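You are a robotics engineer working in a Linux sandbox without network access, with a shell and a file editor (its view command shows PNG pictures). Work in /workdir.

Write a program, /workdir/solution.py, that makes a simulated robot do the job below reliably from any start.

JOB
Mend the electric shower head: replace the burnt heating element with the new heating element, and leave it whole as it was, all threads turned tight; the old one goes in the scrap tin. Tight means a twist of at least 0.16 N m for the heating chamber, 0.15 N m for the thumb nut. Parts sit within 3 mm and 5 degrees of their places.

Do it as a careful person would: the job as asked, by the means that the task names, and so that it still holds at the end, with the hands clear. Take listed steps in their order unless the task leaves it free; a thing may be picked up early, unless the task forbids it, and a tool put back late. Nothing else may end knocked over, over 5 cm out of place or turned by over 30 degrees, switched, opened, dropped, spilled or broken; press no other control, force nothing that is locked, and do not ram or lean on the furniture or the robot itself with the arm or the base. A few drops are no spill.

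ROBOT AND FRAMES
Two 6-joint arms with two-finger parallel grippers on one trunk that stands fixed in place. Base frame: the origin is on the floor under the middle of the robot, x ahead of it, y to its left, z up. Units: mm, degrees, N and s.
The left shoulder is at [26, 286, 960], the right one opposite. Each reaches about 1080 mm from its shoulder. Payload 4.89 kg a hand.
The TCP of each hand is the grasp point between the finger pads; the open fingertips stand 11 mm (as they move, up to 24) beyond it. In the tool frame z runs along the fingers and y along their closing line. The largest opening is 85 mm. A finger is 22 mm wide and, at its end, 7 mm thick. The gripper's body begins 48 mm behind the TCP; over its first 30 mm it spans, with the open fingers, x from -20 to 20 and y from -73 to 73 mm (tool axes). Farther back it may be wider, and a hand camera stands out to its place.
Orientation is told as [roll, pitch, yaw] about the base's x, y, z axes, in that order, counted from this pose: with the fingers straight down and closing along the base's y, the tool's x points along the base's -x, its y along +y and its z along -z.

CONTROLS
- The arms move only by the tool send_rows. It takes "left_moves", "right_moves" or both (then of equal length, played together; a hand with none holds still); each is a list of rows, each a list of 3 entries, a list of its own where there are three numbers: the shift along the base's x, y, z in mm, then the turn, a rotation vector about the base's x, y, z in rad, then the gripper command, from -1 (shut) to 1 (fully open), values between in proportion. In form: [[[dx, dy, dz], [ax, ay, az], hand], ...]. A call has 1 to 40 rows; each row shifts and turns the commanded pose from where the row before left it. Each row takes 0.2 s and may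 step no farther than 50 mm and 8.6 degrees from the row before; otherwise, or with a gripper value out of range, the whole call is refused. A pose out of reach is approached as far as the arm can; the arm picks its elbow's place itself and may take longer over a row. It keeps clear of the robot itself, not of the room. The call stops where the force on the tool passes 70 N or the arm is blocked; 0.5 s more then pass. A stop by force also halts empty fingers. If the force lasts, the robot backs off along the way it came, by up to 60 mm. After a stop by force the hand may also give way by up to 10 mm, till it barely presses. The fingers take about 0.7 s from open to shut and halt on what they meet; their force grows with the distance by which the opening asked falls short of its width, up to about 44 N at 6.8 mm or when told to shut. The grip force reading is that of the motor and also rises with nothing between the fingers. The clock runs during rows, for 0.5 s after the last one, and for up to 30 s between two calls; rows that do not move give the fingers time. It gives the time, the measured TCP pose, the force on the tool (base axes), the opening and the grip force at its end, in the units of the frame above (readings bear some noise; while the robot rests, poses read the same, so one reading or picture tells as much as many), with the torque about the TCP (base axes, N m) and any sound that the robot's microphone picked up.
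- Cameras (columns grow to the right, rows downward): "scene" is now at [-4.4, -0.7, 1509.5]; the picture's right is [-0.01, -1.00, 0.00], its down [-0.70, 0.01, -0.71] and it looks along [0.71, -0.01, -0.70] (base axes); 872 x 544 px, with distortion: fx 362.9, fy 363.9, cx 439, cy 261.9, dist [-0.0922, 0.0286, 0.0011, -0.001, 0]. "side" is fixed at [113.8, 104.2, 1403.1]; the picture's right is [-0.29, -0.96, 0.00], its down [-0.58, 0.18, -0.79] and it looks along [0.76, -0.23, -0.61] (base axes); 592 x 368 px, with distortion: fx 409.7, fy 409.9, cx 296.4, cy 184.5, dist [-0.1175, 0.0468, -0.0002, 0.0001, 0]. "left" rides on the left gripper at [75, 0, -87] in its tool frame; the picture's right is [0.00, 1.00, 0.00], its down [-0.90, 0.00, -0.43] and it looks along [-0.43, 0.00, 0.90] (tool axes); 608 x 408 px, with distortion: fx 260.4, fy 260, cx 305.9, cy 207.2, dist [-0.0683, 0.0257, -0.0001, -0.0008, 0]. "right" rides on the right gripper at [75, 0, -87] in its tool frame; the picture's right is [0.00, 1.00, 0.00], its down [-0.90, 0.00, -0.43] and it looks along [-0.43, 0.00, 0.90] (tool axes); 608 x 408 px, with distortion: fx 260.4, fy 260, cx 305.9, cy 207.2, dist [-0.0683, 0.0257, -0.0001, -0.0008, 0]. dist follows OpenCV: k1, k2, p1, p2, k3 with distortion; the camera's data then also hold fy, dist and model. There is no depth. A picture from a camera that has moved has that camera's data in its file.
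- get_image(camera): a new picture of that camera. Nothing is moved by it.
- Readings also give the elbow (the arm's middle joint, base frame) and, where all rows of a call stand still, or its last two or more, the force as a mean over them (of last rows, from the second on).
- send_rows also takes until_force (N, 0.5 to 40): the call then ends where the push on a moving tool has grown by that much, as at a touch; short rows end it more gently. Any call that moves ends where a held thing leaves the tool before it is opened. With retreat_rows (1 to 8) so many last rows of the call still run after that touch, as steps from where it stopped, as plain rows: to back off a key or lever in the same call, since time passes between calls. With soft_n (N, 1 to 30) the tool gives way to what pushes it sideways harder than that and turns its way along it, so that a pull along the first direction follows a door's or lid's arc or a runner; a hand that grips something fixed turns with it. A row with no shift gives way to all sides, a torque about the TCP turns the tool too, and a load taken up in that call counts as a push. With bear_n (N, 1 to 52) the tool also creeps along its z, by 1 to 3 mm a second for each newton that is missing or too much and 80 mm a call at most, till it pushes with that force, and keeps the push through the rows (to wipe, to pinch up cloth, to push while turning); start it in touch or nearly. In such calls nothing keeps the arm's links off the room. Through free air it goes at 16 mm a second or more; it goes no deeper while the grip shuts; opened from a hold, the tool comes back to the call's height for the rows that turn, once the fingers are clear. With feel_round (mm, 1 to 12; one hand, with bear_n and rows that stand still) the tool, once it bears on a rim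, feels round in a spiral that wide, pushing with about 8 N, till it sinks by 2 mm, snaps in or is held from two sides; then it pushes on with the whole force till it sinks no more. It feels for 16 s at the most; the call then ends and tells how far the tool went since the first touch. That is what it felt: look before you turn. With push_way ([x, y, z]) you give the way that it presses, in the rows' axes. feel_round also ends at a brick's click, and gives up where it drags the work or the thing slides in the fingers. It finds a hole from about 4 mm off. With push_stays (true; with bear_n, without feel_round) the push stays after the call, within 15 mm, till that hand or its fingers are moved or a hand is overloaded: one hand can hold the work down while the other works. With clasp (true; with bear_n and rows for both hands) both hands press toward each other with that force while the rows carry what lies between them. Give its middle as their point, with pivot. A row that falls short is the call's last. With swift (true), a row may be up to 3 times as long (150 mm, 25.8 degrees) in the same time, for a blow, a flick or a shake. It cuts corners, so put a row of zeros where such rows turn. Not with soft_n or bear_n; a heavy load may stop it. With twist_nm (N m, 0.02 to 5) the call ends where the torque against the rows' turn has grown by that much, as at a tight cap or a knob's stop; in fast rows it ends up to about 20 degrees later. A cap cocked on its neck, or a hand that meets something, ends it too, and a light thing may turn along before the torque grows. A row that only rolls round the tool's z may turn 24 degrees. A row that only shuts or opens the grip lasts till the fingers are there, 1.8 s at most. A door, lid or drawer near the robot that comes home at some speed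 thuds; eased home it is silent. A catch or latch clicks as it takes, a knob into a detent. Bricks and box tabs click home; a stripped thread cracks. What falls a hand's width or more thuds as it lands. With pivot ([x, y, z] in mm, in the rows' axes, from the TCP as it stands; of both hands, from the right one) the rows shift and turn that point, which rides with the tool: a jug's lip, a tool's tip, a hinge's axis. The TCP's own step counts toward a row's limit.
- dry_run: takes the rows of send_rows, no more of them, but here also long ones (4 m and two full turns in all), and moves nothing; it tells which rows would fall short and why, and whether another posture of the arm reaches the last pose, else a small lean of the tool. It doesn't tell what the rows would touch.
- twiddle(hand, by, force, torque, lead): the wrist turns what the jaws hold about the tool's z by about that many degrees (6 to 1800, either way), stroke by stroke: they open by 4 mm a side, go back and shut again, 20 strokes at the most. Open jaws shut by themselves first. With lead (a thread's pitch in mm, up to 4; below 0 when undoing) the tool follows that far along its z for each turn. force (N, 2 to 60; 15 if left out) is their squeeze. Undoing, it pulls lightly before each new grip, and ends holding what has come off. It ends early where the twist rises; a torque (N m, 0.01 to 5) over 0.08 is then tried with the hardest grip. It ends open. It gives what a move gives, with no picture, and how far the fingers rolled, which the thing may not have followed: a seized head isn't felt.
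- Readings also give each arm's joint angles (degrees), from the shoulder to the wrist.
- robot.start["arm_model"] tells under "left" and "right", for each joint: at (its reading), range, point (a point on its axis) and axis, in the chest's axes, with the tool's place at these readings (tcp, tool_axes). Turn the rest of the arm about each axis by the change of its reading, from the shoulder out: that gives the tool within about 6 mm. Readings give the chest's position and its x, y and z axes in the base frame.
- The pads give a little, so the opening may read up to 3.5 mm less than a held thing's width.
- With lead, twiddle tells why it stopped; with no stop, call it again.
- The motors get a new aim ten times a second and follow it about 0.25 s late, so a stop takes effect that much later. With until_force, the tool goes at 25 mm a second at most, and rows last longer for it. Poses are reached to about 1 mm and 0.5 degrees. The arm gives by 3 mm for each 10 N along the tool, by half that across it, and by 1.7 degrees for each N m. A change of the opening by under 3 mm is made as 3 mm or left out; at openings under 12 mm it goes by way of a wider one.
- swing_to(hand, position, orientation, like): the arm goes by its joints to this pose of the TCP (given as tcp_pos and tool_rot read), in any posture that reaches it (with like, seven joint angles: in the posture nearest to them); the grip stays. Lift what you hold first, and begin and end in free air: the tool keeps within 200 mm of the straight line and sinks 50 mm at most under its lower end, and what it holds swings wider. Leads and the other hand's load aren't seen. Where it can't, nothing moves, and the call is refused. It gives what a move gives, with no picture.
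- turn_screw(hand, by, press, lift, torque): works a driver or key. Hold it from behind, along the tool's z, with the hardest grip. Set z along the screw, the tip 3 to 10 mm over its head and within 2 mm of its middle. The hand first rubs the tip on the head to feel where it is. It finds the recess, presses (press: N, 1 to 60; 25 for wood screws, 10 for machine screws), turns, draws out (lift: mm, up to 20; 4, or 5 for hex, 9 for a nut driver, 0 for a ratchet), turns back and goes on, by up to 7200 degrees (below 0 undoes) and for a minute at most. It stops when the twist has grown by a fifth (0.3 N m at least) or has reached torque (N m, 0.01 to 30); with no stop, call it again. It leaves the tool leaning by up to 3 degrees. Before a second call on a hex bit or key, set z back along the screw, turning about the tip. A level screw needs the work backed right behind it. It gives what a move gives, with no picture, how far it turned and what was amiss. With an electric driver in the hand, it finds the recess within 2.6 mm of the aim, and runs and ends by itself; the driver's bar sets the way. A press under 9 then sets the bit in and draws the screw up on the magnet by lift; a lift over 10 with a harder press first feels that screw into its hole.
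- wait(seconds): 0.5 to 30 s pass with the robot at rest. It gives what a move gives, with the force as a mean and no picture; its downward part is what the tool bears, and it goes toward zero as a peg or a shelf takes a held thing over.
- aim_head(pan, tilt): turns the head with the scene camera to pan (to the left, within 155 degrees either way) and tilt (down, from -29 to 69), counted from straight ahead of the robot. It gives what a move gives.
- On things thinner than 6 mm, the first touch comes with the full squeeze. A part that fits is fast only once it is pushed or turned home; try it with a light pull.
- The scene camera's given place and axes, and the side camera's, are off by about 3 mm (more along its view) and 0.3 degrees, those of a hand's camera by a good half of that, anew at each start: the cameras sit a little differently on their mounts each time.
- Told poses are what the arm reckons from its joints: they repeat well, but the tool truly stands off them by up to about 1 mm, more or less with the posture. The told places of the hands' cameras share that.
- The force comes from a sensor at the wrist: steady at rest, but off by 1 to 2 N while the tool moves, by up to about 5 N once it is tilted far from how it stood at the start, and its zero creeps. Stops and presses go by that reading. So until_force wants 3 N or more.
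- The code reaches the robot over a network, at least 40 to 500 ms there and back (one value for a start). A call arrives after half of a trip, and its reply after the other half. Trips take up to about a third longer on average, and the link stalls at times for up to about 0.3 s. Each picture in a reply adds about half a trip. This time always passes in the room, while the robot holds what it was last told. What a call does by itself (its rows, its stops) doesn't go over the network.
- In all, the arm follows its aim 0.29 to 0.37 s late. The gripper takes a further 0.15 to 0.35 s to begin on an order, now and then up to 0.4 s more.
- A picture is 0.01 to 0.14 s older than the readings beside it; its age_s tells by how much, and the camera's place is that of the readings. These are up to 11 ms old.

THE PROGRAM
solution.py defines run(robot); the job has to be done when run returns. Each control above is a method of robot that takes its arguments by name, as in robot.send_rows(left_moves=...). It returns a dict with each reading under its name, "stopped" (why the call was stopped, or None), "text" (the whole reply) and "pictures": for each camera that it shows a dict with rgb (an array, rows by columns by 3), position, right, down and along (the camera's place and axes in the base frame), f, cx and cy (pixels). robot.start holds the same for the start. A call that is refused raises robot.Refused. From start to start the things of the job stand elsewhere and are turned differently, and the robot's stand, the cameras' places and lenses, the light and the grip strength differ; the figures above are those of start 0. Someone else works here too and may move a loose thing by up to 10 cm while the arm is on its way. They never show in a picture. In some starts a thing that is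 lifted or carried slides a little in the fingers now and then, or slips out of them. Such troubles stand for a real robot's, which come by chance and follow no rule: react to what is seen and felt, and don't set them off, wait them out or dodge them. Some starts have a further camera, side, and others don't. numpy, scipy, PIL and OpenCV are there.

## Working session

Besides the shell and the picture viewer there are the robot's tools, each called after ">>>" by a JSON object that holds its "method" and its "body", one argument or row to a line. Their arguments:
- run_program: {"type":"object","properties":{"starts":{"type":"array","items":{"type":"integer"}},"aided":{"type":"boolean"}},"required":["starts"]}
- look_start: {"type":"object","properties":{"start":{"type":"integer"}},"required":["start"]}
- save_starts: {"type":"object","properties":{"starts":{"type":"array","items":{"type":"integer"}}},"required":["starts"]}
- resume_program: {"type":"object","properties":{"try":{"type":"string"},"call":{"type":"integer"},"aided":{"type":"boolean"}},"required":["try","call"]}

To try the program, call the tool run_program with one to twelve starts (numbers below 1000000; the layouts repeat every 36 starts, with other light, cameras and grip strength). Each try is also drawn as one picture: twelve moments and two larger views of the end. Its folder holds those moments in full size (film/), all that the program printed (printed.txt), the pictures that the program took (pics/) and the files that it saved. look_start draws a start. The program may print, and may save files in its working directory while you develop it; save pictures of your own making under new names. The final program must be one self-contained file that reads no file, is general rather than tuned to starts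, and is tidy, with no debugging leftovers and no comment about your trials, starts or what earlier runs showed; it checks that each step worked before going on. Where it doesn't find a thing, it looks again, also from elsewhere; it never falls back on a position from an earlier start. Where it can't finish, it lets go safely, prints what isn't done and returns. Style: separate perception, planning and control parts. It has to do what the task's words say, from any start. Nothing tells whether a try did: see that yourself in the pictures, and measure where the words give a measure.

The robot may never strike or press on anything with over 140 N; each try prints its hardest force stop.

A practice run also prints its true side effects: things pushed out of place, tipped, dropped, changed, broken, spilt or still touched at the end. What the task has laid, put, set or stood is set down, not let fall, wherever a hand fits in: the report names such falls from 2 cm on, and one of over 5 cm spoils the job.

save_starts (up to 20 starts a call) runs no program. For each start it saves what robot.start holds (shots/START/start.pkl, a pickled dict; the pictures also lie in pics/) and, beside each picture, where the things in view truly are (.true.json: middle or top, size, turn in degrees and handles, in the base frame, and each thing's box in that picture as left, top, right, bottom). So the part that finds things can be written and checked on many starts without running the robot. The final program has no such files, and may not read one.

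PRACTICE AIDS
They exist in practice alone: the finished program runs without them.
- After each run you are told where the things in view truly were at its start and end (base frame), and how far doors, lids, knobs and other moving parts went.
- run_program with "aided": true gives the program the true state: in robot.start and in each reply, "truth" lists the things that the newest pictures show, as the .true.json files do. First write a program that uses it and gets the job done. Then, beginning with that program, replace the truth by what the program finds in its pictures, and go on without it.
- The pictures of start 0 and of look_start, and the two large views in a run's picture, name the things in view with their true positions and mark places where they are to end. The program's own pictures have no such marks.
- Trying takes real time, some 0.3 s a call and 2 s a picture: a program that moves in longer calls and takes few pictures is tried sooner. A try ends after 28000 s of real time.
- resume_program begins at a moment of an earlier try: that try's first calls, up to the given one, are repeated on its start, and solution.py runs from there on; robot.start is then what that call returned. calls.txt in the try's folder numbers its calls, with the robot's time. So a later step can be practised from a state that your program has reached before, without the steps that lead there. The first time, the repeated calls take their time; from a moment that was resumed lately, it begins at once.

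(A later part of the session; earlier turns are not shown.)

```bash
cd /workdir; cat src/60_job.py
```

```text
# ======================================================================================
# The job
# ======================================================================================

class Bench:
    """The robot at its table: it gets the hands about, and keeps track of where the things are."""
    LEFT_REST = Pose.upright((450, 420), 1080, 0)
    OVERVIEW = 305.0    # height of the TCP over the table at which the hand passes over everything
    HOVER = 42.0        # height of the TCP over a thing that is looked at

    def __init__(self, robot):
        self.rig = Rig(robot)
        self.left, self.right = self.rig.arms["left"], self.rig.arms["right"]
        self.layout = Layout(TableMap())
        self.planner = Planner(self.layout, self.rig.arms)
        self.grasp = None
        self.attempt = 0

    # ---- getting about ----

    def go(self, goal):
        """Take the right hand, with what it holds, through free air to a pose."""
        corners = self.planner.route(self.right, goal, self.grasp)
        if corners is None:
            raise Blocked("the right hand has no free way")
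        self.right.move(corners, 32.0 if self.grasp else 45.0)

    def go_left(self, goal):
        """Take the left hand to a pose high over the table."""
        self.left.move(self.planner.route(self.left, goal, wanted=35.0) or [goal])

    def rise(self, height, step=15.0):
        """Take the right hand straight up to a height over the table."""
        self.right.move([self.right.aim.at_least(TABLE_Z + height)], step)

    def foot_height(self):
        """Of the held part, over the table."""
        return self.right.pose.point(self.grasp.foot)[2] - TABLE_Z

    def hold_head(self):
        """Take the head by its pipe, while the right hand's camera watches from above."""
        before, pose = copy(self.layout.head), self.near_pipe(self.planner.work_poses())
        self.close_on_pipe(self.see_head(self.look()) and before.carries(pose, self.layout.head))

    def shift_head(self, wanted):
        """Slide the head to a place, or as near to it as both hands can work, with the right hand out of the way."""
        head, left = self.layout.head, self.left
        self.go(self.planner.lookout(self.layout.tin.xy, 0, self.grasp) or self.right.aim)
        if not left.held_width:
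            self.close_on_pipe(self.near_pipe([self.right.pose]))
        spot = self.planner.work_spot(left, left.aim, wanted)
        left.move([head.carries(left.aim, spot)], 4.0)
        head.move_to(spot)
        self.release_head()

    def shift_head_from(self, part, xy):
        """Slide the head away if a part at some place may lean on it or be hemmed in by it, and tell whether so."""
        head = self.layout.head
        close = distance(xy, head.xy) < BODY_RADIUS + part.radius + 30
        if close:
            self.shift_head(head.xy + 45 * heading(bearing(head.xy - xy)))
        return close

    def near_pipe(self, right_poses):
        """Bring the open left hand near the pipe, and give the pose to take it in."""
        self.left.open(PIPE_OPENING)
        pose, corners = self.planner.way_to_pipe(right_poses)
        self.left.move(corners)
        return pose

    def close_on_pipe(self, pose):
        if not pose or self.left.feel(pose, 12.0) or not self.left.grip(2 * PIPE_RADIUS):
            self.release_head()
            self.seek_head()
            raise Setback("the shower head's pipe was not where it had been")

    def release_head(self):
        """Let go of the pipe, and take the left hand away. Its way is free while the right hand is over the head."""
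        left = self.left
        if left.held_width or left.opening < PIPE_OPENING:
            left.open(PIPE_OPENING)
        if left.pose.position[2] < TABLE_Z + STUD_TOP + HEADROOM:
            if not self.planner.can_leave(self.LEFT_REST):
                with suppress(Blocked):
                    self.go(self.planner.waiting_pose(self.grasp))
            left.move([stand_off(left.aim)], 15.0)
        self.go_left(self.LEFT_REST)

    # ---- looking ----

    def look(self):
        """A view from the right hand. It also tells how a held part sits in the fingers."""
        view = self.rig.look("right")
        if self.grasp:
            self.grasp = find_held(view, self.grasp) or self.grasp
            return view.past(self.grasp)
        return view

    def views_of(self, xy, sides):
        """Views of a place from above, from one side after another."""
        for side in sides:
            pose = self.planner.lookout(xy, side, self.grasp)
            if pose and self.planner.route(self.right, pose, self.grasp):
                self.go(pose)
                yield self.look()

    def seek(self, name, near, find, uncover=lambda: None):
        """Look for a thing round a place, again once that is uncovered, and then all over the table.

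        find(view, tiles) gives its spot or None."""
        tiles = self.layout.table.tiles()
        elsewhere = sorted(self.layout.table.tiles(4 * TILE), key=lambda xy: distance(xy, near))
        for count, xy in enumerate([near, near] + elsewhere):
            if count == 1:
                uncover()
                self.release_head()
            for view in self.views_of(xy, ((0, 100, -100), (180, 50, -50), (0,))[min(count, 2)]):
                spot = find(view, tiles[np.linalg.norm(tiles - xy, axis=1) < (150 if count == 0 else 220)])
                if spot:
                    return spot
        raise Failure(f"the {name} is nowhere to be seen")

    def seek_thing(self, name, shape, spot):
        others = self.layout.places(but=spot)
        spot.move_to(self.seek(name, spot.xy, lambda view, tiles: find_within([view], shape, tiles, others)))

    def seek_head(self):
        head, fitted = self.layout.head, self.layout.fitted
        head.move_to(self.seek("shower head", head.xy, lambda view, tiles: find_head(view, tiles, fitted)))

    def seek_part(self, part, near):
        """Find a part somewhere on the table or on the spray face. What one view shows, another has to bear out."""
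        layout = self.layout

        def spot_in(view, tiles):
            spot = find_part(view.between(layout.posts()), part, tiles)
            if not spot and FACE in layout.fitted and distance(view.tool.position, layout.head.xy) < 200:
                spot = find_on_face(view, part, layout.head)
            return spot

        def find(view, tiles):
            first = spot_in(view, tiles)
            for other in self.views_of(first.xy, (-70, 70, 180, -30, 30)) if first else ():
                second = spot_in(other, [first.xy])
                if second and second.tilt == first.tilt and distance(first.xy, second.xy) < 10:
                    return second
            return None

        layout.take(part)
        layout.laid[part] = self.seek(part.name, near, find, partial(self.shift_head_from, part, near))

    def see_head(self, view):
        """Correct the head's place, and tell whether it is seen there."""
        seen = find_near(view, with_pipe(self.layout.fitted), self.layout.head)
        if seen:
            self.layout.head.move_to(seen)
        return bool(seen)

    def hover(self, shape, spot, pose_over):
        """Bring the right hand over a thing, correct its place, and tell whether it is seen there."""
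        for _ in range(3):
            self.go(pose_over())
            seen = find_near(self.look(), shape, spot)
            if not seen or spot.move_to(seen) < 5.0:
                return bool(seen)
        return False

    def survey(self):
        """Find the table and the things on it."""
        layout, table = self.layout, self.layout.table
        views = self.rig.first_views()
        table.add(views)
        head = find_within(views, head_shape(layout.fitted), table.tiles())
        middle = head.xy if head else table.tiles().mean(0)
        outward = self.planner.outward(middle)
        self.left.move([self.LEFT_REST])
        self.right.move([Pose.upright(middle - 130 * heading(outward), TABLE_Z + self.OVERVIEW, outward)])
        self.rig.face(middle)
        views += [self.rig.look("scene"), self.look()]
        table.add(views[-2:])
        layout.head = find_within(views, head_shape(layout.fitted), table.tiles()) or Spot(middle)
        layout.block = find_within(views, BLOCK, table.tiles(), layout.places()) or Spot(middle)
        layout.tin = find_within(views, TIN, table.tiles(), layout.places()) or Spot(middle)
        layout.map_clutter()
        self.seek_head()
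        self.measure_head()
        self.seek_thing("spare element", BLOCK, layout.block)
        self.seek_thing("scrap tin", TIN, layout.tin)
        layout.map_clutter()

    def measure_head(self):
        """Look at the head from all round, which also tells how the camera sits on the hand."""
        layout, head, views = self.layout, self.layout.head, []
        over, middle = self.planner.within_reach(head.xy, 225), self.planner.outward(head.xy) - 10
        for height, side in ((220, -45), (220, 135), (160, 45), (160, -135)):
            self.go(Pose.upright(over, TABLE_Z + height, middle + side))
            views.append(self.look())
        layout.table.add(views)
        views = [view for view in views if self.see_head(view)]
        if len(views) < 3:
            raise Setback("the shower head was not seen from all round")
        spot, self.rig.mount = calibrate(views, head, layout.fitted)
        head.move_to(spot)

    def see_in_tin(self):
        """Whether something lies in the scrap tin, as seen from where the hand is or else from other sides."""
        tin = self.layout.tin
        for view in chain([self.look()], self.views_of(tin.xy, (0, 60, -60))):
            seen = find_near(view, TIN, tin)
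            if seen and lies_in_tin(view, seen):
                return True
        return False

    def see_seated(self, part):
        """How far over its seat a part is, as seen from where the hand is or else from other sides; or None."""
        head = self.layout.head
        rises = (find_seated(view, head, part) for view in chain([self.look()], self.views_of(head.xy, (70, -70))))
        return next((rise for rise in rises if rise is not None), None)

    def locate(self, part):
        """Find a part that has got away below the right hand."""
        layout, xy = self.layout, self.right.pose.position[:2]
        rise = self.see_seated(part) if distance(xy, layout.head.xy) < 30 else None
        if rise is not None and rise > part.thread - 4:
            layout.fitted.append(part)
        elif part is NEW and distance(xy, layout.block.xy) < 30 and find_near(self.look(), SPARE, layout.block):
            layout.in_block.append(part)
        elif part is OLD and distance(xy, layout.tin.xy) < 150 and self.see_in_tin():
            layout.in_tin.append(part)
        else:
            self.seek_part(part, xy)


class Repair(Bench):
    """Takes the shower head apart, swaps the element and builds the head up again."""
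    TRIES = 8
    MEETING = Spot(np.array([660.0, -80.0])).pose.raised(280.0)     # where one hand passes a part to the other
    SPOTS_CLOSE_BY = sorted(grid((0, 0), 1.8, 1.8, 0.9).reshape(-1, 2), key=np.linalg.norm)[:21]

    def run(self):
        """Do all steps in their order. If one cannot be finished, tell what is not done."""
        outer = (NUT, SEAL, FACE, SIEVE, CHAMBER)
        steps = ([("take off", part, self.lay_aside) for part in outer]
                 + [("scrap", OLD, self.scrap), ("plug in", NEW, self.plug_in)]
                 + [("put back", part, self.put_on) for part in reversed(outer)])
        try:
            self.persist(self.survey)
            while steps:
                self.persist(self.bring, *steps[0][1:])
                steps.pop(0)
        except Exception as error:
            undone = ", ".join(f"{verb} the {part.name}" for verb, part, _ in steps)
            print(f"Stopped: {error}. Not done: {undone}.")
        self.withdraw()

    def persist(self, step, *arguments):
        """Do a step, and after a setback do it afresh."""
        setback = None
        for self.attempt in range(self.TRIES):
            try:
                if setback:
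                    self.get_clear(isinstance(setback, Blocked))
                return step(*arguments)
            except Setback as error:
                print(f"Setback: {error}.")
                setback = error
        raise Failure(setback)

    def get_clear(self, blocked):
        """Lift the right hand clear, with a part only if that is loose. If a way was blocked, take the left away."""
        right = self.right
        if self.grasp and (not right.held_width or self.grasp.part in self.layout.fitted):
            right.open(self.grasp.part.width + 16)
            self.grasp = None
        height = self.layout.tallest + HEADROOM + (self.grasp.foot[2] if self.grasp else self.HOVER)
        right.move([right.model.drawn_in(right.aim.at_least(TABLE_Z + height), IN_PASSING)], 15.0)
        if blocked:
            self.release_head()

    def withdraw(self):
        """Put down what is still held, and take both hands clear."""
        with suppress(Exception):
            self.get_clear(False)
            if self.grasp:
                self.lay_aside(self.grasp.part)
        with suppress(Exception):
            if self.right.held_width:
                self.right.feel(self.right.aim.raised(-self.foot_height() - 5), 4.0)
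                self.let_go(self.layout.tallest)
        with suppress(Exception):
            self.release_head()
        with suppress(Exception):
            self.rise(220.0)

    def bring(self, part, deliver):
        """Take a part from wherever it is, and deliver it."""
        layout = self.layout
        if not self.grasp and not layout.has(part):
            self.locate(part)
        if part in layout.fitted:
            self.take_off(part)
        elif part in layout.laid or part in layout.in_block:
            self.pick_up(part)
        if self.grasp and abs(self.grasp.lean) > 45 and part not in RINGS:
            self.stand_up(part)
        while self.grasp and self.grasp.lean:
            self.lay_aside(part)
            self.pick_up(part)
        if self.grasp:
            deliver(part)

    # ---- taking and letting go ----

    def close_on(self, grasp, pose):
        """Go down round a part that is in some pose, and take it."""
        right, part = self.right, grasp.part
        if right.feel(grasp.around(pose, right.aim.yaw), 8.0):
            raise Setback(f"the fingers met something over the {part.name}")
        if not right.grip(part.width, part.squeeze):
            right.open(part.width + 16)
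            raise Setback(f"the fingers missed the {part.name}")
        self.grasp = grasp.taken(right.pose, pose)

    def let_go(self, top):
        """Open the fingers, and rise over a height."""
        self.right.open(self.grasp.part.width + 16)
        self.grasp = None
        self.rise(top + self.HOVER, 20.0)

    def stand_up(self, part):
        """Have the left hand hold a part that was taken lying, so that the right one can take it from above."""
        left, right, upright = self.left, self.right, Grasp.planned(part)
        beside = Pose(self.MEETING.point((0, 0, part.tips - 20)), tool_axes(-45, -105))
        yaw = 45 if self.grasp.lean > 0 else -135
        self.go(self.grasp.around(self.MEETING, yaw))
        left.open(part.width + 30)
        self.go_left(beside.advanced(-90))
        if left.feel(beside, 8.0) or not left.grip(part.width):
            raise Blocked(f"the left hand missed the {part.name}")
        right.open(part.width + 20)
        self.grasp = None
        right.move([right.aim.advanced(-60), upright.around(self.MEETING.raised(90), yaw)])
        self.close_on(upright, self.MEETING)
        left.open(part.width + 30)
        left.move([beside.advanced(-90)])
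        self.go_left(self.LEFT_REST)

    # ---- at the table ----

    def over_part(self, part):
        """Bring the open right hand over a part, and give the grasp to take it in."""
        layout, spare, grasp = self.layout, part in self.layout.in_block, None
        spot = layout.block if spare else layout.laid[part]

        def pose_over():
            nonlocal grasp
            grasp, yaw, room = self.planner.way_to_take(part, spot, self.right.aim.yaw + 30 * self.attempt)
            if room < 4 and not spot.base and self.shift_head_from(part, spot.xy):
                raise Setback(f"the {part.name} was too close to the head for the fingers")
            if self.left.held_width and (room < 12 or grasp.lean or not self.planner.can_lift(part, spot)):
                self.release_head()
                return pose_over()
            over = grasp.around(layout.pose_of(part), yaw).raised(part.height + 10 + self.HOVER - part.hang)
            return self.right.model.drawn_in(over)

        if self.hover(BLOCK if spare else part_shape(part, spot.tilt), spot, pose_over):
            return grasp
        if spare:
            self.seek_thing(part.name, BLOCK, spot)
        else:
            if self.attempt:
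                self.shift_head_from(part, spot.xy)
            self.seek_part(part, spot.xy)
        raise Setback(f"the {part.name} was not where it had been")

    def lay_aside(self, part):
        """Set the held part down on a free place, and see that it is there."""
        xy, yaw = self.planner.resting_place(self.grasp)
        spot = self.grasp.spot(xy, yaw)
        self.go(self.grasp.over(xy, HEADROOM + 4, yaw))
        self.look()
        touched = self.right.feel(self.grasp.over(xy, -9, yaw), 3.5, 2.5)
        if not touched or self.foot_height() > part.resting(spot.tilt).position[2] + 12:
            raise Setback(f"the {part.name} did not meet the table")
        self.layout.laid[part] = spot
        self.let_go(part.height + 10)
        if not find_near(self.look(), part_shape(part, spot.tilt), spot):
            self.seek_part(part, xy)

    def pick_up(self, part):
        """Take a part from the table or, the spare element, from its block."""
        layout, right = self.layout, self.right
        spare = part in layout.in_block
        right.open(part.width + 24)
        self.close_on(self.over_part(part), layout.pose_of(part))
        on_face = not spare and layout.laid[part].base
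        layout.take(part)
        right.move([right.aim.raised(HEADROOM)], 6.0)
        if on_face:
            self.start_over(part, "may have leant on the spray face's hub")
        if spare:
            right.move([right.aim.raised(38)], 15.0)
            slot = find_near(self.look(), SLOT, layout.block) or layout.block
            self.grasp.spin = slot.yaw - right.pose.yaw

    def scrap(self, part):
        """Lay the held part into the scrap tin, and see that it is there."""
        right, tin = self.right, self.layout.tin
        if not self.hover(TIN, tin, lambda: self.planner.tin_pose(self.grasp).raised(70 + 12 * self.attempt)):
            self.seek_thing("scrap tin", TIN, tin)
            raise Setback("the scrap tin was not where it had been")
        pose = self.planner.tin_pose(self.grasp)
        self.go(pose.raised(70))
        right.move([pose.raised(14)], 15.0)
        right.feel(pose.raised(-12), 3.5, 2.0)
        if not find_near(self.look(), TIN, tin):
            raise Setback("the scrap tin was not under the hand")
        self.let_go(right.aim.position[2] - TABLE_Z + 40)
        if not self.see_in_tin():
            raise Setback(f"the {part.name} was not seen in the scrap tin")
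        self.layout.in_tin.append(part)

    # ---- at the head ----

    def over_head(self, part, yaws=None, prefer=None):
        """Have the left hand hold the head, and bring the right over it, turned so that it can reach a part's seat."""
        layout, newly_held = self.layout, not self.left.held_width

        def pose_over(yaws, prefer):
            grasp = self.grasp or Grasp.planned(part)
            over = layout.head_top + (HEADROOM if self.grasp else self.HOVER - part.hang)
            above = partial(grasp.over, layout.head.xy)
            yaw, _ = self.planner.best_yaw(lambda yaw: [above(over, yaw), above(part.seat, yaw)],
                                           part.width + 18, but=PARTS, yaws=yaws, prefer=prefer)
            return above(over, yaw)

        if newly_held:
            if not self.planner.can_work():
                self.fetch_head()
            self.go(pose_over(layout.head.yaw + np.array([90.0, -90.0]), None))
            self.hold_head()
        self.go(pose_over(yaws, prefer))
        view = self.look()
        if newly_held or FACE not in layout.fitted:     # the face has too much play to tell a small shift by
            self.see_head(view)

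    def fetch_head(self):
        """Bring the head to where both hands can work: lifted by its nut if that is in reach, else slid by its pipe."""
        layout, right, head, grasp = self.layout, self.right, self.layout.head, Grasp.planned(NUT)
        if NUT not in layout.fitted or not self.planner.in_reach(head.xy, NUT.seat + NUT.hang + 30):
            return self.shift_head(head.xy)
        if not self.hover(with_pipe(layout.fitted), head,
                          lambda: grasp.over(head.xy, NUT.seat + 30, self.planner.outward(head.xy))):
            self.seek_head()
            raise Setback("the shower head was not where it had been")
        spot = self.planner.work_spot(right, grasp.over(head.xy, NUT.seat, right.aim.yaw), head.xy)
        self.close_on(grasp, layout.pose_of(NUT))
        there = head.carries(right.aim, spot)
        right.move([right.aim.raised(8), there.raised(8)], 5.0)
        right.feel(there.raised(-5), 4.0, 2.5)
        head.move_to(spot)
        self.let_go(layout.head_top)

    def take_off(self, part):
        """Free a part from the head and lift it clear."""
        layout = self.layout
        self.right.open(part.width + 18)
        self.over_head(part)
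        if part.pitch:
            self.unscrew(part)
        else:
            self.close_on(Grasp.planned(part), layout.pose_of(part))
        layout.take(part)
        self.right.nudge(12.0, 2.0, 0)
        self.rise(layout.head_top + HEADROOM + self.grasp.foot[2], 12.0)

    def regrip(self, part, rise, clockwise):
        """Open, turn the wrist as far as it goes one way, and take a part again that stands so high over its seat."""
        right = self.right
        right.open(part.width + 14)
        self.grasp = None
        right.roll(right.roll_room()[0 if clockwise else 1])
        right.tare()
        self.close_on(Grasp.planned(part), self.layout.head.pose.raised(part.seat + rise))

    def unscrew(self, part):
        """Turn a part anticlockwise, stroke by stroke, till a light pull lifts it."""
        right, rise = self.right, 0.0
        for stroke in range(part.strokes):
            self.regrip(part, min(rise, part.thread), clockwise=True)
            if stroke == 0:
                if self.attempt and not right.tug():    # it has fallen back, and only rests on its thread
                    return
                right.roll(30.0, step=5.0)
            turn_by = right.roll_room()[1]
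            right.roll(turn_by, part.pitch * turn_by / 360, 18.0)
            rise += part.pitch * turn_by / 360
            if rise > part.thread - 1.5 * part.pitch and not right.tug():
                return
        raise Setback(f"the {part.name} did not come off its thread")

    def lower_into_place(self, yaw, rim, has_gone_in):
        """Lower the held part past a rim till it rests, there and at spots close by, till has_gone_in(tries)."""
        right, part, head = self.right, self.grasp.part, self.layout.head
        right.tare()
        if right.feel(self.grasp.over(head.xy, rim + 10, yaw), 6.0):
            raise Setback(f"the {part.name} met something over its place")
        for count, offset in enumerate(self.SPOTS_CLOSE_BY):
            right.move([self.grasp.over(head.xy + offset, rim + 5, yaw)], 12.0)
            right.feel(self.grasp.over(head.xy + offset, part.seat + part.thread - 9, yaw), 4.0, 2.5)
            if has_gone_in(count):
                return
            right.nudge(4.0, 4.0, 0)
        self.start_over(part, "did not go into its place")

    def leave_fitted(self, part):
        """Let go of a part on the head, and see that it is down on its seat."""
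        self.let_go(self.layout.head_top)
        rise = self.see_seated(part)
        if rise is None and not part.pitch:     # the twist of a screwed part has shown that it is there
            self.seek_part(part, self.layout.head.xy)
            raise Setback(f"the {part.name} did not stay on the head")
        if rise is not None and rise > 3.5:
            self.take_off(part)
            self.start_over(part, "was not down on its seat")

    def start_over(self, part, fault, upside_down=False):
        """Set down and taken afresh, a part sits true in the fingers. An element cannot stand, and is kept."""
        if part.stands:
            self.get_clear(False)
            self.lay_aside(part)
        if upside_down and self.layout.laid[part].tilt == STANDING:
            self.layout.laid[part].tilt = UPSIDE_DOWN
        raise Setback(f"the {part.name} {fault}")

    def plug_in(self, part):
        """The element's blade goes into a slot that runs along the pipe."""
        right, head = self.right, self.layout.head
        self.over_head(part, head.yaw - self.grasp.spin + np.array([0.0, 180.0]))
        yaw = right.aim.yaw + wrap(head.yaw - self.grasp.spin - right.aim.yaw, 180)
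        self.lower_into_place(yaw, SOCKET_TOP, lambda count: self.foot_height() < SOCKET_TOP - 4
                              or self.wind_in(91 if self.attempt or count > 4 else 21))
        self.rig.heard = ""
        for _ in range(16):
            right.nudge(-1.5, still=3)
            if right.lift > (20.0 if "snap" in self.rig.heard else 32.0):
                break
        right.ease()
        if "snap" not in self.rig.heard and not right.tug():
            raise Setback(f"the {part.name} did not snap in")
        self.layout.fitted.append(part)
        self.leave_fitted(part)

    def wind_in(self, reach):
        """Turn the element to and fro on the socket's rim, with a light push, and tell whether its blade drops in."""
        right, start, turned = self.right, self.foot_height(), 0
        least, most = right.roll_room()
        least = int(np.clip(-reach, least, most - 2 * reach))
        for goal in (2, -2, *range(-7, least - 1, -7), *range(0, least + 2 * reach + 1, 7)):
            pace = 0.5 if abs(goal) == 2 else 1.2 if abs(goal - turned) < 10 else 4.0
            right.roll(goal - turned, step=pace, bear_n=5.0)
            turned = goal
            if self.foot_height() < start - 3.0 or abs(right.twist) > 0.2:
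                right.untwist()
                return True
        return False

    def put_on(self, part):
        """Put the held part on its seat in the head, and screw it tight if it has a thread."""
        layout, right = self.layout, self.right
        rim = {CHAMBER: RING_TOP, FACE: STUD_TOP - FACE_ROOF, NUT: STUD_TOP + 3}.get(part, STUD_TOP)
        if part.pitch:
            self.over_head(part, [self.planner.turned_back(layout.head.xy)])
            self.lower_into_place(right.aim.yaw, rim, lambda _: self.catch_thread(part))
        else:
            self.over_head(part, prefer=layout.head.yaw - self.grasp.spin)
            self.lower_into_place(right.aim.yaw, rim, lambda _: self.foot_height() < (rim + 2 * part.seat) / 3)
        layout.fitted.append(part)
        if part.pitch:
            self.screw_on(part)
        self.leave_fitted(part)

    def catch_thread(self, part):
        """Turn a part clockwise with a light push, and tell whether its thread has taken."""
        self.right.roll(self.right.roll_room()[0], step=part.pace, bear_n=4.0, twist_nm=0.11)
        past_thread = self.foot_height() < part.seat + 3
        if self.right.tug():
            return True
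        if past_thread and part is NUT:
            self.start_over(part, "is upside down", upside_down=True)
        return False

    def screw_on(self, part):
        """Turn a part whose thread has taken clockwise, stroke by stroke, till it is tight."""
        right, rise = self.right, part.thread - part.pitch * WRIST_RANGE / 180
        for _ in range(part.strokes):
            self.regrip(part, max(rise, 0.0), clockwise=False)
            turn_by = right.roll_room()[0]
            if right.roll(turn_by, part.pitch * turn_by / 360, part.pace, twist_nm=0.11) and self.tighten(part):
                return
            rise += part.pitch * turn_by / 360
        raise Setback(f"the {part.name} did not come tight")

    def tighten(self, part):
        """Turn on in small steps, and tell whether the twist has come well over what is asked for."""
        right, twists, most = self.right, [0.0, 0.0], 0.0
        for count in range(60):
            if right.roll_room()[0] > -3:
                self.regrip(part, 0.0, clockwise=False)
            right.roll(-3.0, still=3)
            twists.append(right.twist)
            most = max(most, np.median(twists[-3:]))    # a single reading may be a spike
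            if most > part.twist or count > 10 and most < 0.08:
                break
        return most > part.least_twist + 0.04


def run(robot):
    Repair(robot).run()
```

```bash
cd /workdir; cat src/35_find.py; grep -n "find_seated" runs/044_start849/log.txt | tail -12
```

```text
# ======================================================================================
# Perception: finding the things
# ======================================================================================

TILE = 60.0         # side of the squares in which the table is searched


def normals_of(ends):
    """Unit normals of strokes that are given by the pixels of their ends."""
    normals = (ends[:, 1] - ends[:, 0])[:, ::-1] * (1, -1)
    return normals / np.maximum(np.linalg.norm(normals, axis=1, keepdims=True), 1e-9)


def edge_scores(view, shape, pose, shifts=np.zeros((1, 3)), most=1000, in_sight=0.35):
    """For each shift of a pose, the share of the shape's edges that a view bears out."""
    strokes = pose.point(shape.strokes(view, pose))
    strokes = strokes[::1 + len(strokes) // most]
    x, y = normals_of(view.project(strokes)).T
    pixels = view.project(strokes.mean(1) + shifts[:, None])
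    clear = view.read(view.map("clear"), pixels)
    agreement = np.sum(view.read(view.map("slant"), pixels) * np.stack([x * x - y * y, 2 * x * y], 1), -1)
    return (clear * agreement).sum(1) / np.maximum(clear.sum(1), max(in_sight * len(strokes), 18))


def fit_edges(views, shape, place, guess, spread, reaches=(2.5, 1.5)):
    """The values, near a guess, for which the shape's edges lie best on those seen; place(values, view) is its pose."""
    values = guess = np.array(guess, float)
    for reach in reaches:
        seen = []
        for view in views:
            pose = place(values, view)
            strokes = shape.strokes(view, pose)
            ends = view.project(pose.point(strokes))
            normals = normals_of(ends)
            offsets, plain = view.edges_near(ends.mean(1), normals, reach)
            seen.append((view, strokes.mean(1), ends.mean(1) + normals * offsets[:, None], normals * plain[:, None]))

        def misfit(trial):
            misses = [np.sum((view.project(place(trial, view).point(points)) - pixels) * normals, 1)
                      for view, points, pixels, normals in seen]
            misses = np.concatenate(misses) / 0.4
            return np.concatenate([misses / (1 + misses ** 2) ** 0.4, (trial - guess) / spread])

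        values = least_squares(misfit, values, x_scale=spread, xtol=1e-6, ftol=1e-5).x
    return values


def fit_spot(view, shape, spot, spread=(4.0, 4.0, 4.0)):
    """The spot, near a guessed one, at which the shape's edges lie best on those seen."""
    def trial(values):
        return replace(spot, xy=values[:2], yaw=values[2])

    return trial(fit_edges([view], shape, lambda values, _: trial(values).pose, [*spot.xy, spot.yaw], spread))


def level(places):
    """Places (x, y) as level vectors (x, y, 0)."""
    return np.insert(np.reshape(places, (-1, 2)), 2, 0, axis=1)


def match(view, shape, guess, in_sight=0.35):
    """The shape's best fit to a view within a few pixels of a guess, however it is turned, as (score, spot)."""
    pixel = view.pixel_size(guess.point(0, 0, 30))
    shifts = level(grid((0, 0), 6 + 2 * pixel, 6 + 2 * pixel, 1.3 * pixel))
    yaws = guess.yaw + np.arange(-shape.period / 2, shape.period / 2 or 1, 2.5 * pixel + 1)
    scores = np.array([edge_scores(view, shape, replace(guess, yaw=yaw).pose, shifts, 300, in_sight) for yaw in yaws])
    best_yaw, best_shift = np.unravel_index(np.argmax(scores), scores.shape)
    spot = fit_spot(view, shape, replace(guess, xy=guess.xy + shifts[best_shift, :2], yaw=yaws[best_yaw]))
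    return edge_scores(view, shape, spot.pose, in_sight=in_sight)[0], spot


def red_patch_scores(view, places):
    """For each place, how far a view shows a red patch of the tin's size there."""
    def share(*rings):
        points = np.concatenate([ring(radius, TABLE_Z + z, 12) for radius, z in rings])
        return view.read(view.map("red"), view.project(level(places)[:, None] + points)).mean(1)

    return share((20, TIN_RIM), (40, TIN_RIM), (54, TIN_RIM)) - share((85, 10))


def likely_places(view, shape, tiles, count=4):
    """The places in some square tiles of the table, none close to another, where a view is most like a shape."""
    sought = SPARE if shape is BLOCK else shape
    yaws = range(0, 180, 15) if sought.period else [0]
    places, scores, found = [np.zeros((0, 2))], [np.zeros(0)], []
    for middle in tiles:
        if view.in_picture(at(middle, TABLE_Z), TILE):
            step = 4.0 if shape is TIN else 1.6 * view.pixel_size(at(middle, TABLE_Z + 30))
            shifts = level(grid((0, 0), TILE / 2, TILE / 2, step))
            places.append(middle + shifts[:, :2])
            if shape is TIN:
                scores.append(red_patch_scores(view, places[-1]))
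            else:
                by_yaw = [edge_scores(view, sought, Spot(middle, yaw).pose, shifts, 90, 0.6) for yaw in yaws]
                scores.append(np.max(by_yaw, 0))
    places, scores = np.concatenate(places), np.concatenate(scores)
    while len(found) < count and scores.max(initial=0) > 0.1:
        found.append(places[np.argmax(scores)])
        scores[np.linalg.norm(places - found[-1], axis=1) < 15] = 0
    return found


def find_near(view, shape, guess):
    """Where a thing is, if that is within a few mm of a guess, else None."""
    score, spot = match(view, shape, guess)
    return spot if score > shape.like else None


def find_within(views, shape, tiles, others=()):
    """Where a thing is in some tiles of the table, but not at other things' places; None if it is not seen."""
    found = []
    for view in views:
        matches = [match(view, shape, Spot(xy), 0.6) for xy in likely_places(view, shape, tiles)
                   if all(distance(xy, other) > 25 for other in others)]
        found += [(score, spot, view) for score, spot in matches if score > shape.like - 0.04]

    def support(spot):
        near = [(score - 0.35, view) for score, each, view in found if distance(each.xy, spot.xy) < 50]
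        return sum(max([score for score, seen_in in near if seen_in is view], default=0) for view in views)

    def worth(entry):
        score, spot, view = entry
        return support(spot) + score - 0.05 * view.pixel_size(spot.point(0, 0, 0))

    return max(found, key=worth)[1] if found else None


def stands_out(view, shape, pose):
    """By how much there is more bare wood round a shape than within it."""
    outline = view.project(pose.point(shape.strokes(view, pose).mean(1)))
    middle, hull = outline.mean(0), cv2.convexHull(outline.astype(np.float32))[:, 0]

    def share(pixels, of_wood):
        clear, wood = view.read(view.map("clear"), pixels), view.read(view.map("wood"), pixels)
        return clear @ (wood if of_wood else 1 - wood) / max(clear.sum(), 0.3 * len(pixels))

    return share(middle + 1.4 * (hull - middle), True) + share(middle + 0.6 * (outline - middle), False) - 1


def find_part(view, part, tiles):
    """Where a part stands or lies in some tiles of the table; None if it is not plainly seen."""
    found = []
    for tilt in [STANDING] * part.stands + [LYING] * (part in LYING_SHAPES):
        shape = part_shape(part, tilt)
        for score, spot in (match(view, shape, Spot(xy), 0.6) for xy in likely_places(view, shape, tiles)):
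            contrast = stands_out(view, shape, spot.pose)
            if score > shape.like and contrast > 0.5:
                found.append((score + contrast / 2, replace(spot, tilt=tilt)))
    return max(found, key=lambda pair: pair[0])[1] if found else None


def find_on_face(view, part, head):
    """Where a small part stands on the fitted spray face, turned toward its hub; None if it is not seen there."""
    shifts = grid((0, 0), 44, 44, 1.0).reshape(-1, 2)
    shifts = shifts[np.abs(np.linalg.norm(shifts, axis=1) - 34) < 11]
    best = shifts[np.argmax(edge_scores(view, SHAPES[part], Spot(head.xy, base=FACE_TOP).pose, level(shifts), 90, 0.6))]
    return find_near(view, SHAPES[part], Spot(head.xy + best, bearing(best), base=FACE_TOP))


def with_pipe(fitted):
    return Shape((PIPE,) + head_shape(fitted).pieces)


def find_pipe(view, head, fitted):
    """The head's place with the way its pipe points, or None if the pipe is not seen."""
    shape = Shape((PIPE,), screens=head_shape(fitted).pieces[:1])
    yaws = np.arange(-180.0, 180.0, 1.5)
    scores = [edge_scores(view, shape, Spot(head.xy, yaw).pose, in_sight=0.6)[0] for yaw in yaws]
    best = Spot(head.xy, yaws[np.argmax(scores)])
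    return fit_spot(view, with_pipe(fitted), best) if max(scores) > shape.like else None


def find_head(view, tiles, fitted):
    """Where the head is in some tiles of the table, if it is seen there with its pipe."""
    spot = find_within([view], head_shape(fitted), tiles)
    return spot and find_pipe(view, spot, fitted)


def calibrate(views, head, fitted):
    """From views of the head from all round: its place, and the error of the hand camera's mount."""
    def place(values, view):
        view.correct(values[3:])
        return Spot(values[:2], values[2]).pose

    values = fit_edges(views, with_pipe(fitted), place, [*head.xy, head.yaw] + [0.0] * 6,
                       np.array([5, 5, 5, 1.6, 1.6, 2.5, 0.003, 0.003, 0.003]), reaches=(4.0, 2.5, 1.5, 1.5))
    return Spot(values[:2], values[2]), values[3:]


def find_shift(view, shape, pose, lowest, highest):
    """How a shape is shifted from a pose, or None if it is not seen there.

    One picture hardly tells a shift up or down from one away from the camera, and only the first is likely."""
    rises = np.arange(lowest, highest + 0.1, 0.5)
    scores = edge_scores(view, shape, pose, rises[:, None] * UP) - 0.004 * np.abs(rises)
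    guess = UP * rises[np.argmax(scores)]
    shift = fit_edges([view], shape, lambda values, _: pose.shifted(values), guess, np.array([0.2, 0.2, 2.5]))
    borne_out = edge_scores(view, shape, pose.shifted(shift))[0] > 0.75 * shape.like
    return shift if borne_out and shift[2] > lowest - 1 else None


def find_held(view, grasp):
    """How a part sits in the fingers now, given how it sat before, or None if it is not seen there."""
    shift = find_shift(view.close_up(), SHAPES[grasp.part], grasp.pose(view.tool), -12.0, 12.0)
    return None if shift is None else replace(grasp, foot=grasp.foot + shift @ view.tool.axes)


def find_seated(view, head, part):
    """How far over its seat in the head a part is, or None if it is not seen there."""
    shift = find_shift(view, SEATED_SHAPES[part], head.pose.raised(part.seat), -3.0, 14.0)
    return None if shift is None else float(shift[2])


def lies_in_tin(view, tin):
    """Whether something that is not red covers as much of the tin's floor as a heating element does."""
    cells = grid((0, 0), TIN_LENGTH / 2 - 6, TIN_WIDTH / 2 - 6, 1.0)
    low, high = (view.project(tin.pose.point(np.insert(cells, 2, z, axis=2))) for z in (15.0, TIN_RIM))
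    behind_wall = cv2.convexHull(high.reshape(-1, 2).astype(np.float32))
    inside = np.zeros(view.rgb.shape[:2], np.float32)
    cv2.fillConvexPoly(inside, np.round(behind_wall).astype(np.int32), 1.0)
    covered = view.read(inside * view.map("clear") * (1 - view.map("red")), low) > 0.6
    return bool(ndimage.binary_opening(covered, iterations=3).sum() > OLD.width * OLD.height / 2)
194:    = find_seated 1.3 (0.0s)
```

```bash
cd /workdir; cat src/20_things.py; cat dev/lift.py; cat ctx.sh; ./ctx.sh 044_start849 158 172 220
```

```text
# ======================================================================================
# The things of the job
# ======================================================================================

TABLE_Z = 740.0
PIPE_HEIGHT, PIPE_RADIUS, PIPE_START, PIPE_END = 28.0, 10.5, 64.0, 106.0
PIPE_GRIP, PIPE_OPENING = 84.0, 40.0
BODY_RADIUS, BODY_HEIGHT = 50.0, 50.0
STUD_RADIUS, STUD_TOP = 4.0, 116.0
SOCKET_TOP, RING_TOP = 22.0, 26.0
FACE_ROOF, FACE_TOP = 32.0, 86.0    # depth of the spray face's hollow, and the height of its top when it is fitted
BLOCK_SIDE, BLOCK_BASE, BLOCK_STEP, BLOCK_TOP, ELEMENT_IN_BLOCK = 69.5, 8.0, 44.0, 20.0, 9.0
TIN_LENGTH, TIN_WIDTH, TIN_RIM, TIN_FLOOR = 120.0, 90.0, 32.0, 3.5
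CLUTTER_HEIGHT = 90.0
LEAFLET_AREA, LEAFLET_HEIGHT, LEAFLET_SLOPE = 200.0 ** 2, 275.0, 2.0     # it leans away from its front edge
STANDING, LYING, UPSIDE_DOWN = 0, 90, 180       # the tilts with which a part can rest


@dataclass(frozen=True)
class Part:
    """A round part of the shower head. Heights are counted from its own foot."""
    name: str
    steps: tuple            # its outline, as (radius, from height, to height) of stacked cylinders
    seat: float             # height of its foot over the table when it is fitted
    width: float            # diameter where the fingers take it
    tips: float             # height of the fingertips when they hold it
    squeeze: float = 0.0    # opening asked of the fingers while they hold it
    pitch: float = 0.0      # of its thread
    thread: float = 0.0     # how far it rises before it leaves its thread
    pace: float = 0.0       # how far it is screwed on in one row
    least_twist: float = 0.0
    twist: float = 0.0      # what it is tightened to
    stands: bool = True     # on its own foot

    @property
    def radius(self):
        return max(step[0] for step in self.steps)

    @property
    def height(self):
        return max(step[2] for step in self.steps)

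    @property
    def hang(self):
        """How far its foot is beyond the TCP when it is held."""
        return self.tips + finger_reach(self.width)

    @property
    def strokes(self):
        """How many strokes of the wrist are ample for its thread."""
        return int(self.thread / self.pitch * 180 / WRIST_RANGE) + 5

    def resting(self, tilt):
        """Its pose in the frame of a spot on which it rests with some tilt."""
        radius, low, high = max(self.steps)
        foot = {STANDING: (0, 0, 0), LYING: (-(low + high) / 2, 0, radius), UPSIDE_DOWN: (0, 0, self.height)}[tilt]
        return Pose(np.array(foot, float), turn(LEFTWARD, tilt))

    def pose_on(self, spot):
        return spot.pose.carrying(self.resting(spot.tilt))


NUT = Part("thumb nut", ((12.8, 0, 14),), seat=106, width=25.3, tips=2.0,
           pitch=1.25, thread=8.0, pace=14.0, least_twist=0.15, twist=0.25)
SEAL = Part("seal ring", ((11.4, 0, 8),), seat=98, width=22.9, tips=2.0, squeeze=18.0)
FACE = Part("spray face", ((50, 0, 18), (47.5, 18, 36), (14.3, 36, 48)), seat=50, width=28.7, tips=38.5)
SIEVE = Part("sieve disc", ((32, 0, 3), (10.8, 3, 14)), seat=70, width=21.5, tips=5.5)
CHAMBER = Part("heating chamber", ((24, 0, 58), (STUD_RADIUS, 58, 104)), seat=12, width=47.5, tips=44.0,
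               pitch=3.0, thread=6.0, pace=9.0, least_twist=0.16, twist=0.24)
OLD = Part("burnt heating element", ((7, 0, 9), (12.4, 9, 53)), seat=13, width=24.8, tips=38.0, stands=False)
NEW = replace(OLD, name="new heating element")
PARTS = (NUT, SEAL, FACE, SIEVE, CHAMBER, OLD, NEW)
RINGS = (NUT, SEAL)     # both their ends look alike
RING_LEAN = -60.0       # of fingers that take a ring from its edge and stand it up, with the camera uppermost


@dataclass(eq=False)
class Spot:
    """Where a thing is on the table, and how it is turned."""
    xy: np.ndarray
    yaw: float = 0.0
    tilt: int = STANDING
    base: float = 0.0       # the height of what it has come to rest on, if that is not the table itself

    @property
    def pose(self):
        return Pose(at(self.xy, TABLE_Z + self.base), turn(UP, self.yaw))

    def point(self, along, across, height):
        return self.pose.point((along, across, height))

    def carries(self, pose, other):
        """What becomes of a pose that goes along with the thing to another spot."""
        return pose.turned(UP, other.yaw - self.yaw, self.pose.position).shifted(at(other.xy - self.xy, 0))

    def move_to(self, other):
        """Take another's place. Returns how far a point a hand's width from the middle has come by that, at most."""
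        shift = distance(self.xy, other.xy) + abs(wrap(other.yaw - self.yaw))
        self.xy, self.yaw = other.xy, other.yaw
        return shift


@dataclass(eq=False)
class Grasp:
    """How a part sits in the fingers, with its foot at a point of the tool's frame."""
    part: Part
    foot: np.ndarray
    lean: float = 0.0       # how far the fingers point ahead of straight down while the part is upright
    spin: float = 0.0       # the part's yaw less the tool's

    @classmethod
    def planned(cls, part, lean=0.0):
        """Upright fingers take a part in their middle, leaning ones nearer to their lower corner."""
        corner = min(FINGER_WIDTH / 2 * abs(np.sin(np.radians(lean))), 0.6 * part.height)
        from_tips = (5.0 * np.sign(lean), 0.0, part.tips + corner)
        return cls(part, UP * finger_reach(part.width) + turn(LEFTWARD, lean) @ from_tips, lean)

    def taken(self, tool, pose):
        """As it has come out for a part in a pose. The fingers centre it along their closing line only."""
        return replace(self, foot=tool.local(pose.position) * (1, 0, 1), spin=pose.yaw - tool.yaw)

    @property
    def in_hand(self):
        """The part's pose in the tool's frame."""
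        return Pose(self.foot, turn(LEFTWARD, self.lean) @ FINGERS_DOWN)

    def pose(self, tool):
        """The part's own pose, for a pose of the tool."""
        return tool.carrying(self.in_hand)

    def around(self, pose, yaw):
        """The tool's pose, with some yaw, that holds the part in a pose."""
        axes = pose.axes @ turn(UP, bearing(at(heading(yaw + 90), 0) @ pose.axes) - 90) @ self.in_hand.axes.T
        return Pose(pose.position - axes @ self.foot, axes)

    @property
    def lays(self):
        """Whether the part is set down on its edge, because the hand would meet the table if it were stood up."""
        return self.part in RINGS and not RING_LEAN <= self.lean < 45

    def spot(self, xy, yaw):
        """How the part rests once the tool has set it down with some yaw."""
        return Spot(xy, yaw + 180 * (self.lean < 0), LYING) if self.lays else Spot(xy, yaw + self.spin)

    def over(self, xy, height, yaw):
        """The tool's pose, with some yaw, that holds the part so high over a place on the table."""
        return self.around(self.part.pose_on(self.spot(xy, yaw)).raised(height), yaw)

    def balls(self):
        """Balls (x, y, z, radius in the tool's frame) that cover the part."""
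        balls = []
        for radius, low, high in self.part.steps:
            size = min(radius, 8.0)
            for height in np.linspace(low + size, max(high - size, low + size), 1 + int((high - low) / 16)):
                centres = self.in_hand.point(ring(radius - size, height, 1 + int(radius / 3)))
                balls += [(*centre, size + 1.0) for centre in centres]
        return np.array(balls)


@dataclass(eq=False)
class Layout:
    """All that is known of the table and the things on it. The head's yaw is the way its pipe points."""
    table: object = None
    head: Spot = None
    block: Spot = None
    tin: Spot = None
    fitted: list = field(default_factory=lambda: [OLD, CHAMBER, SIEVE, FACE, SEAL, NUT])
    laid: dict = field(default_factory=dict)
    in_block: list = field(default_factory=lambda: [NEW])
    in_tin: list = field(default_factory=list)

    @property
    def head_top(self):
        return max([BODY_HEIGHT] + [part.seat + part.height for part in self.fitted])

    @property
    def tallest(self):
        """The height of the tallest thing that can be shifted on the table."""
        return max([self.head_top, ELEMENT_IN_BLOCK + NEW.height] + [part.height for part in self.laid])

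    def has(self, part):
        """Whether it is known where a part rests."""
        return any(part in place for place in (self.fitted, self.laid, self.in_block, self.in_tin))

    def pose_of(self, part):
        """Of a part that is in the head, in the block or on the table."""
        if part in self.fitted:
            return self.head.pose.raised(part.seat)
        if part in self.in_block:
            return self.block.pose.raised(ELEMENT_IN_BLOCK)
        return part.pose_on(self.laid[part])

    def take(self, part):
        """Note that a part has been taken from where it rested."""
        self.laid.pop(part, None)
        for parts in (self.fitted, self.in_block):
            if part in parts:
                parts.remove(part)

    def map_clutter(self):
        self.table.sort_out([(self.head.xy, 125), (self.block.xy, 65), (self.tin.xy, 100)])

    def places(self, but=None):
        """Where the things stand that have been found."""
        return [spot.xy for spot in (self.head, self.block, self.tin, *self.laid.values()) if spot and spot is not but]

    def obstacles(self, but=()):
        return np.concatenate([self.posts(but), self.table.clutter])

    def posts(self, but=()):
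        """Upright cylinders (x, y, radius, top) that cover the things of the job, but for those named."""
        def stack(xy, foot, part):
            return [(*xy, radius, TABLE_Z + foot + high) for radius, _, high in part.steps if part not in but]

        def post(spot, along, across, radius, height):
            return (*spot.point(along, across, 0)[:2], radius, TABLE_Z + height)

        posts = []
        if "head" not in but:
            posts += [post(self.head, 0, 0, BODY_RADIUS, BODY_HEIGHT), post(self.head, -60, 0, 16, 36)]
            if "pipe" not in but:
                posts += [post(self.head, along, 0, 14, PIPE_HEIGHT + 13) for along in (56, 70, 84, 98)]
            for part in self.fitted:
                posts += stack(self.head.xy, part.seat, part)
        for part, spot in self.laid.items():
            if spot.tilt != LYING:
                posts += stack(spot.xy, spot.base, part)
            elif part not in but:
                posts += [(*part.pose_on(spot).point(UP * z)[:2], radius + 2, TABLE_Z + part.radius + radius)
                          for radius, low, high in part.steps for z in np.linspace(low, high, 7)[1::2]]
        for side, height in ((BLOCK_SIDE, BLOCK_BASE), (BLOCK_STEP, BLOCK_TOP)):
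            posts.append(post(self.block, 0, 0, side * 0.71, height))
        for part in self.in_block:
            posts += stack(self.block.xy, ELEMENT_IN_BLOCK, part)
        for side in (-0.5, 0.5):
            for share in np.linspace(-0.5, 0.5, 15):
                posts += [post(self.tin, share * TIN_LENGTH, side * TIN_WIDTH, 3, TIN_RIM),
                          post(self.tin, side * TIN_LENGTH, share * TIN_WIDTH, 3, TIN_RIM)]
        return np.array(posts)


# ---------------- dev: let parts slip while they are lifted off the head ----------------
import os
_start=int(os.getcwd().rsplit('start',1)[-1]); _k=_start%12
_share=(0.3,0.65,0.97)[_k%3]; _todo=list(PARTS[(0,1,3,4)[_k//3]:6])
_rise=Bench.rise
def _rise2(self,height,step=15.0):
    if self.grasp and _where().endswith('take_off') and self.grasp.part in _todo:
        part=self.grasp.part; _todo.remove(part); right=self.right
        p=right.aim.raised(_share*(TABLE_Z+height-right.aim.position[2])); right.move([p],12.0)
        right.held_width=None; right.asked=part.width+6; right.follow([p.raised(3),p.raised(6),p.raised(9)]); right.follow([p.raised(30)]); right.grip(0); right.held_width=None
        t=self.rig.look('right').truth.get(part.name); c=t and np.array(t['centre'])
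        raise Setback('FAKE %s %.2f %s'%(part.name,_share,t and 'r %.0f z %.0f tilt %s'%(distance(c,self.layout.head.xy),c[2]-TABLE_Z,t.get('tilt'))))
    _rise(self,height,step)
Bench.rise=_rise2
def _end(self,part): raise Failure('test done')
Repair.plug_in=_end
Repair.withdraw=lambda self:None
_tiles=TableMap.tiles
TableMap.tiles=lambda self,side=TILE:_tiles(self,side) if side==TILE else np.zeros((0,2))
#!/bin/bash
# ctx.sh RUN from to [width]
awk -v a=$2 -v b=$3 '/^ *[0-9]+ /{n=$1} n>=a && n<=b' /workdir/runs/$1/log.txt | grep -v -E '^(Traceback|  File|    [a-z~^]|During|Setback|Failure|Blocked|$)' | sed -E 's/ F\[[^]]*\] T[-0-9.]+//; s/ (true .*) \([0-9.]+s\)/ \1/' | cut -c1-${4:-200}
158 334 chamber:take_off R n6 d[0.0,0.0,12.0] g0 > p[821.3,-178.9,841.2] y174 w47.5
159 336 chamber:take_off/_rise2 R n2 d[0.0,0.0,13.7] g0 > p[821.3,-178.9,855.1] y174 w47.5
160 337 chamber:take_off/_rise2 R n3 d[0.0,0.0,9.0] g54 > p[821.1,-178.9,863.8] y174 w53.6
161 338 chamber:take_off/_rise2 R n1 d[-0.1,-0.8,22.1] g54 > p[820.8,-179.8,886.0] y174 w53.6
162 340 chamber:take_off/_rise2 R n2 g0 > p[820.8,-179.7,886.1] y174 w0.0
163 PIC d028 right chamber:take_off/_rise2 | HELD foot [1.0,0.4,128.1] tilt 0 spin 66
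SAY Setback: FAKE heating chamber 0.30 r 1 z 70 tilt 0.
164 342 get_clear R n2 g64 > p[820.8,-179.7,886.1] y174 w64.1
165 PIC d029 right chamber:locate/see_seated
    = find_seated 1.3 (0.0s)
166 347 chamber:locate/seek_part/seek R n21 d[-28.8,-9.0,74.1] w[0,0,-157] g64 > p[792.4,-189.8,960.4] y17 w64.1
167 PIC d030 right chamber:locate/seek_part/seek
    = find_part None (2.6s)
168 353 chamber:locate/seek_part/seek R n15 d[42.5,-17.6,0.0] w[0,0,100] g64 > p[835.9,-207.5,960.4] y118 w64.1
169 354 chamber:locate/seek_part/seek R n1 d[-1.2,1.2,-0.4] g64 > p[834.0,-206.0,960.5] y117 w64.1
170 PIC d031 right chamber:locate/seek_part/seek
    = find_part None (2.6s)
171 363 chamber:locate/seek_part/seek R n27 d[-17.8,56.3,0.0] w[0,0,-200] g64 > p[816.3,-151.2,960.4] y-83 w64.1
172 364 chamber:locate/seek_part/seek R n1 d[0.6,1.2,-0.4] g64 > p[816.6,-150.2,960.4] y-83 w64.1
```

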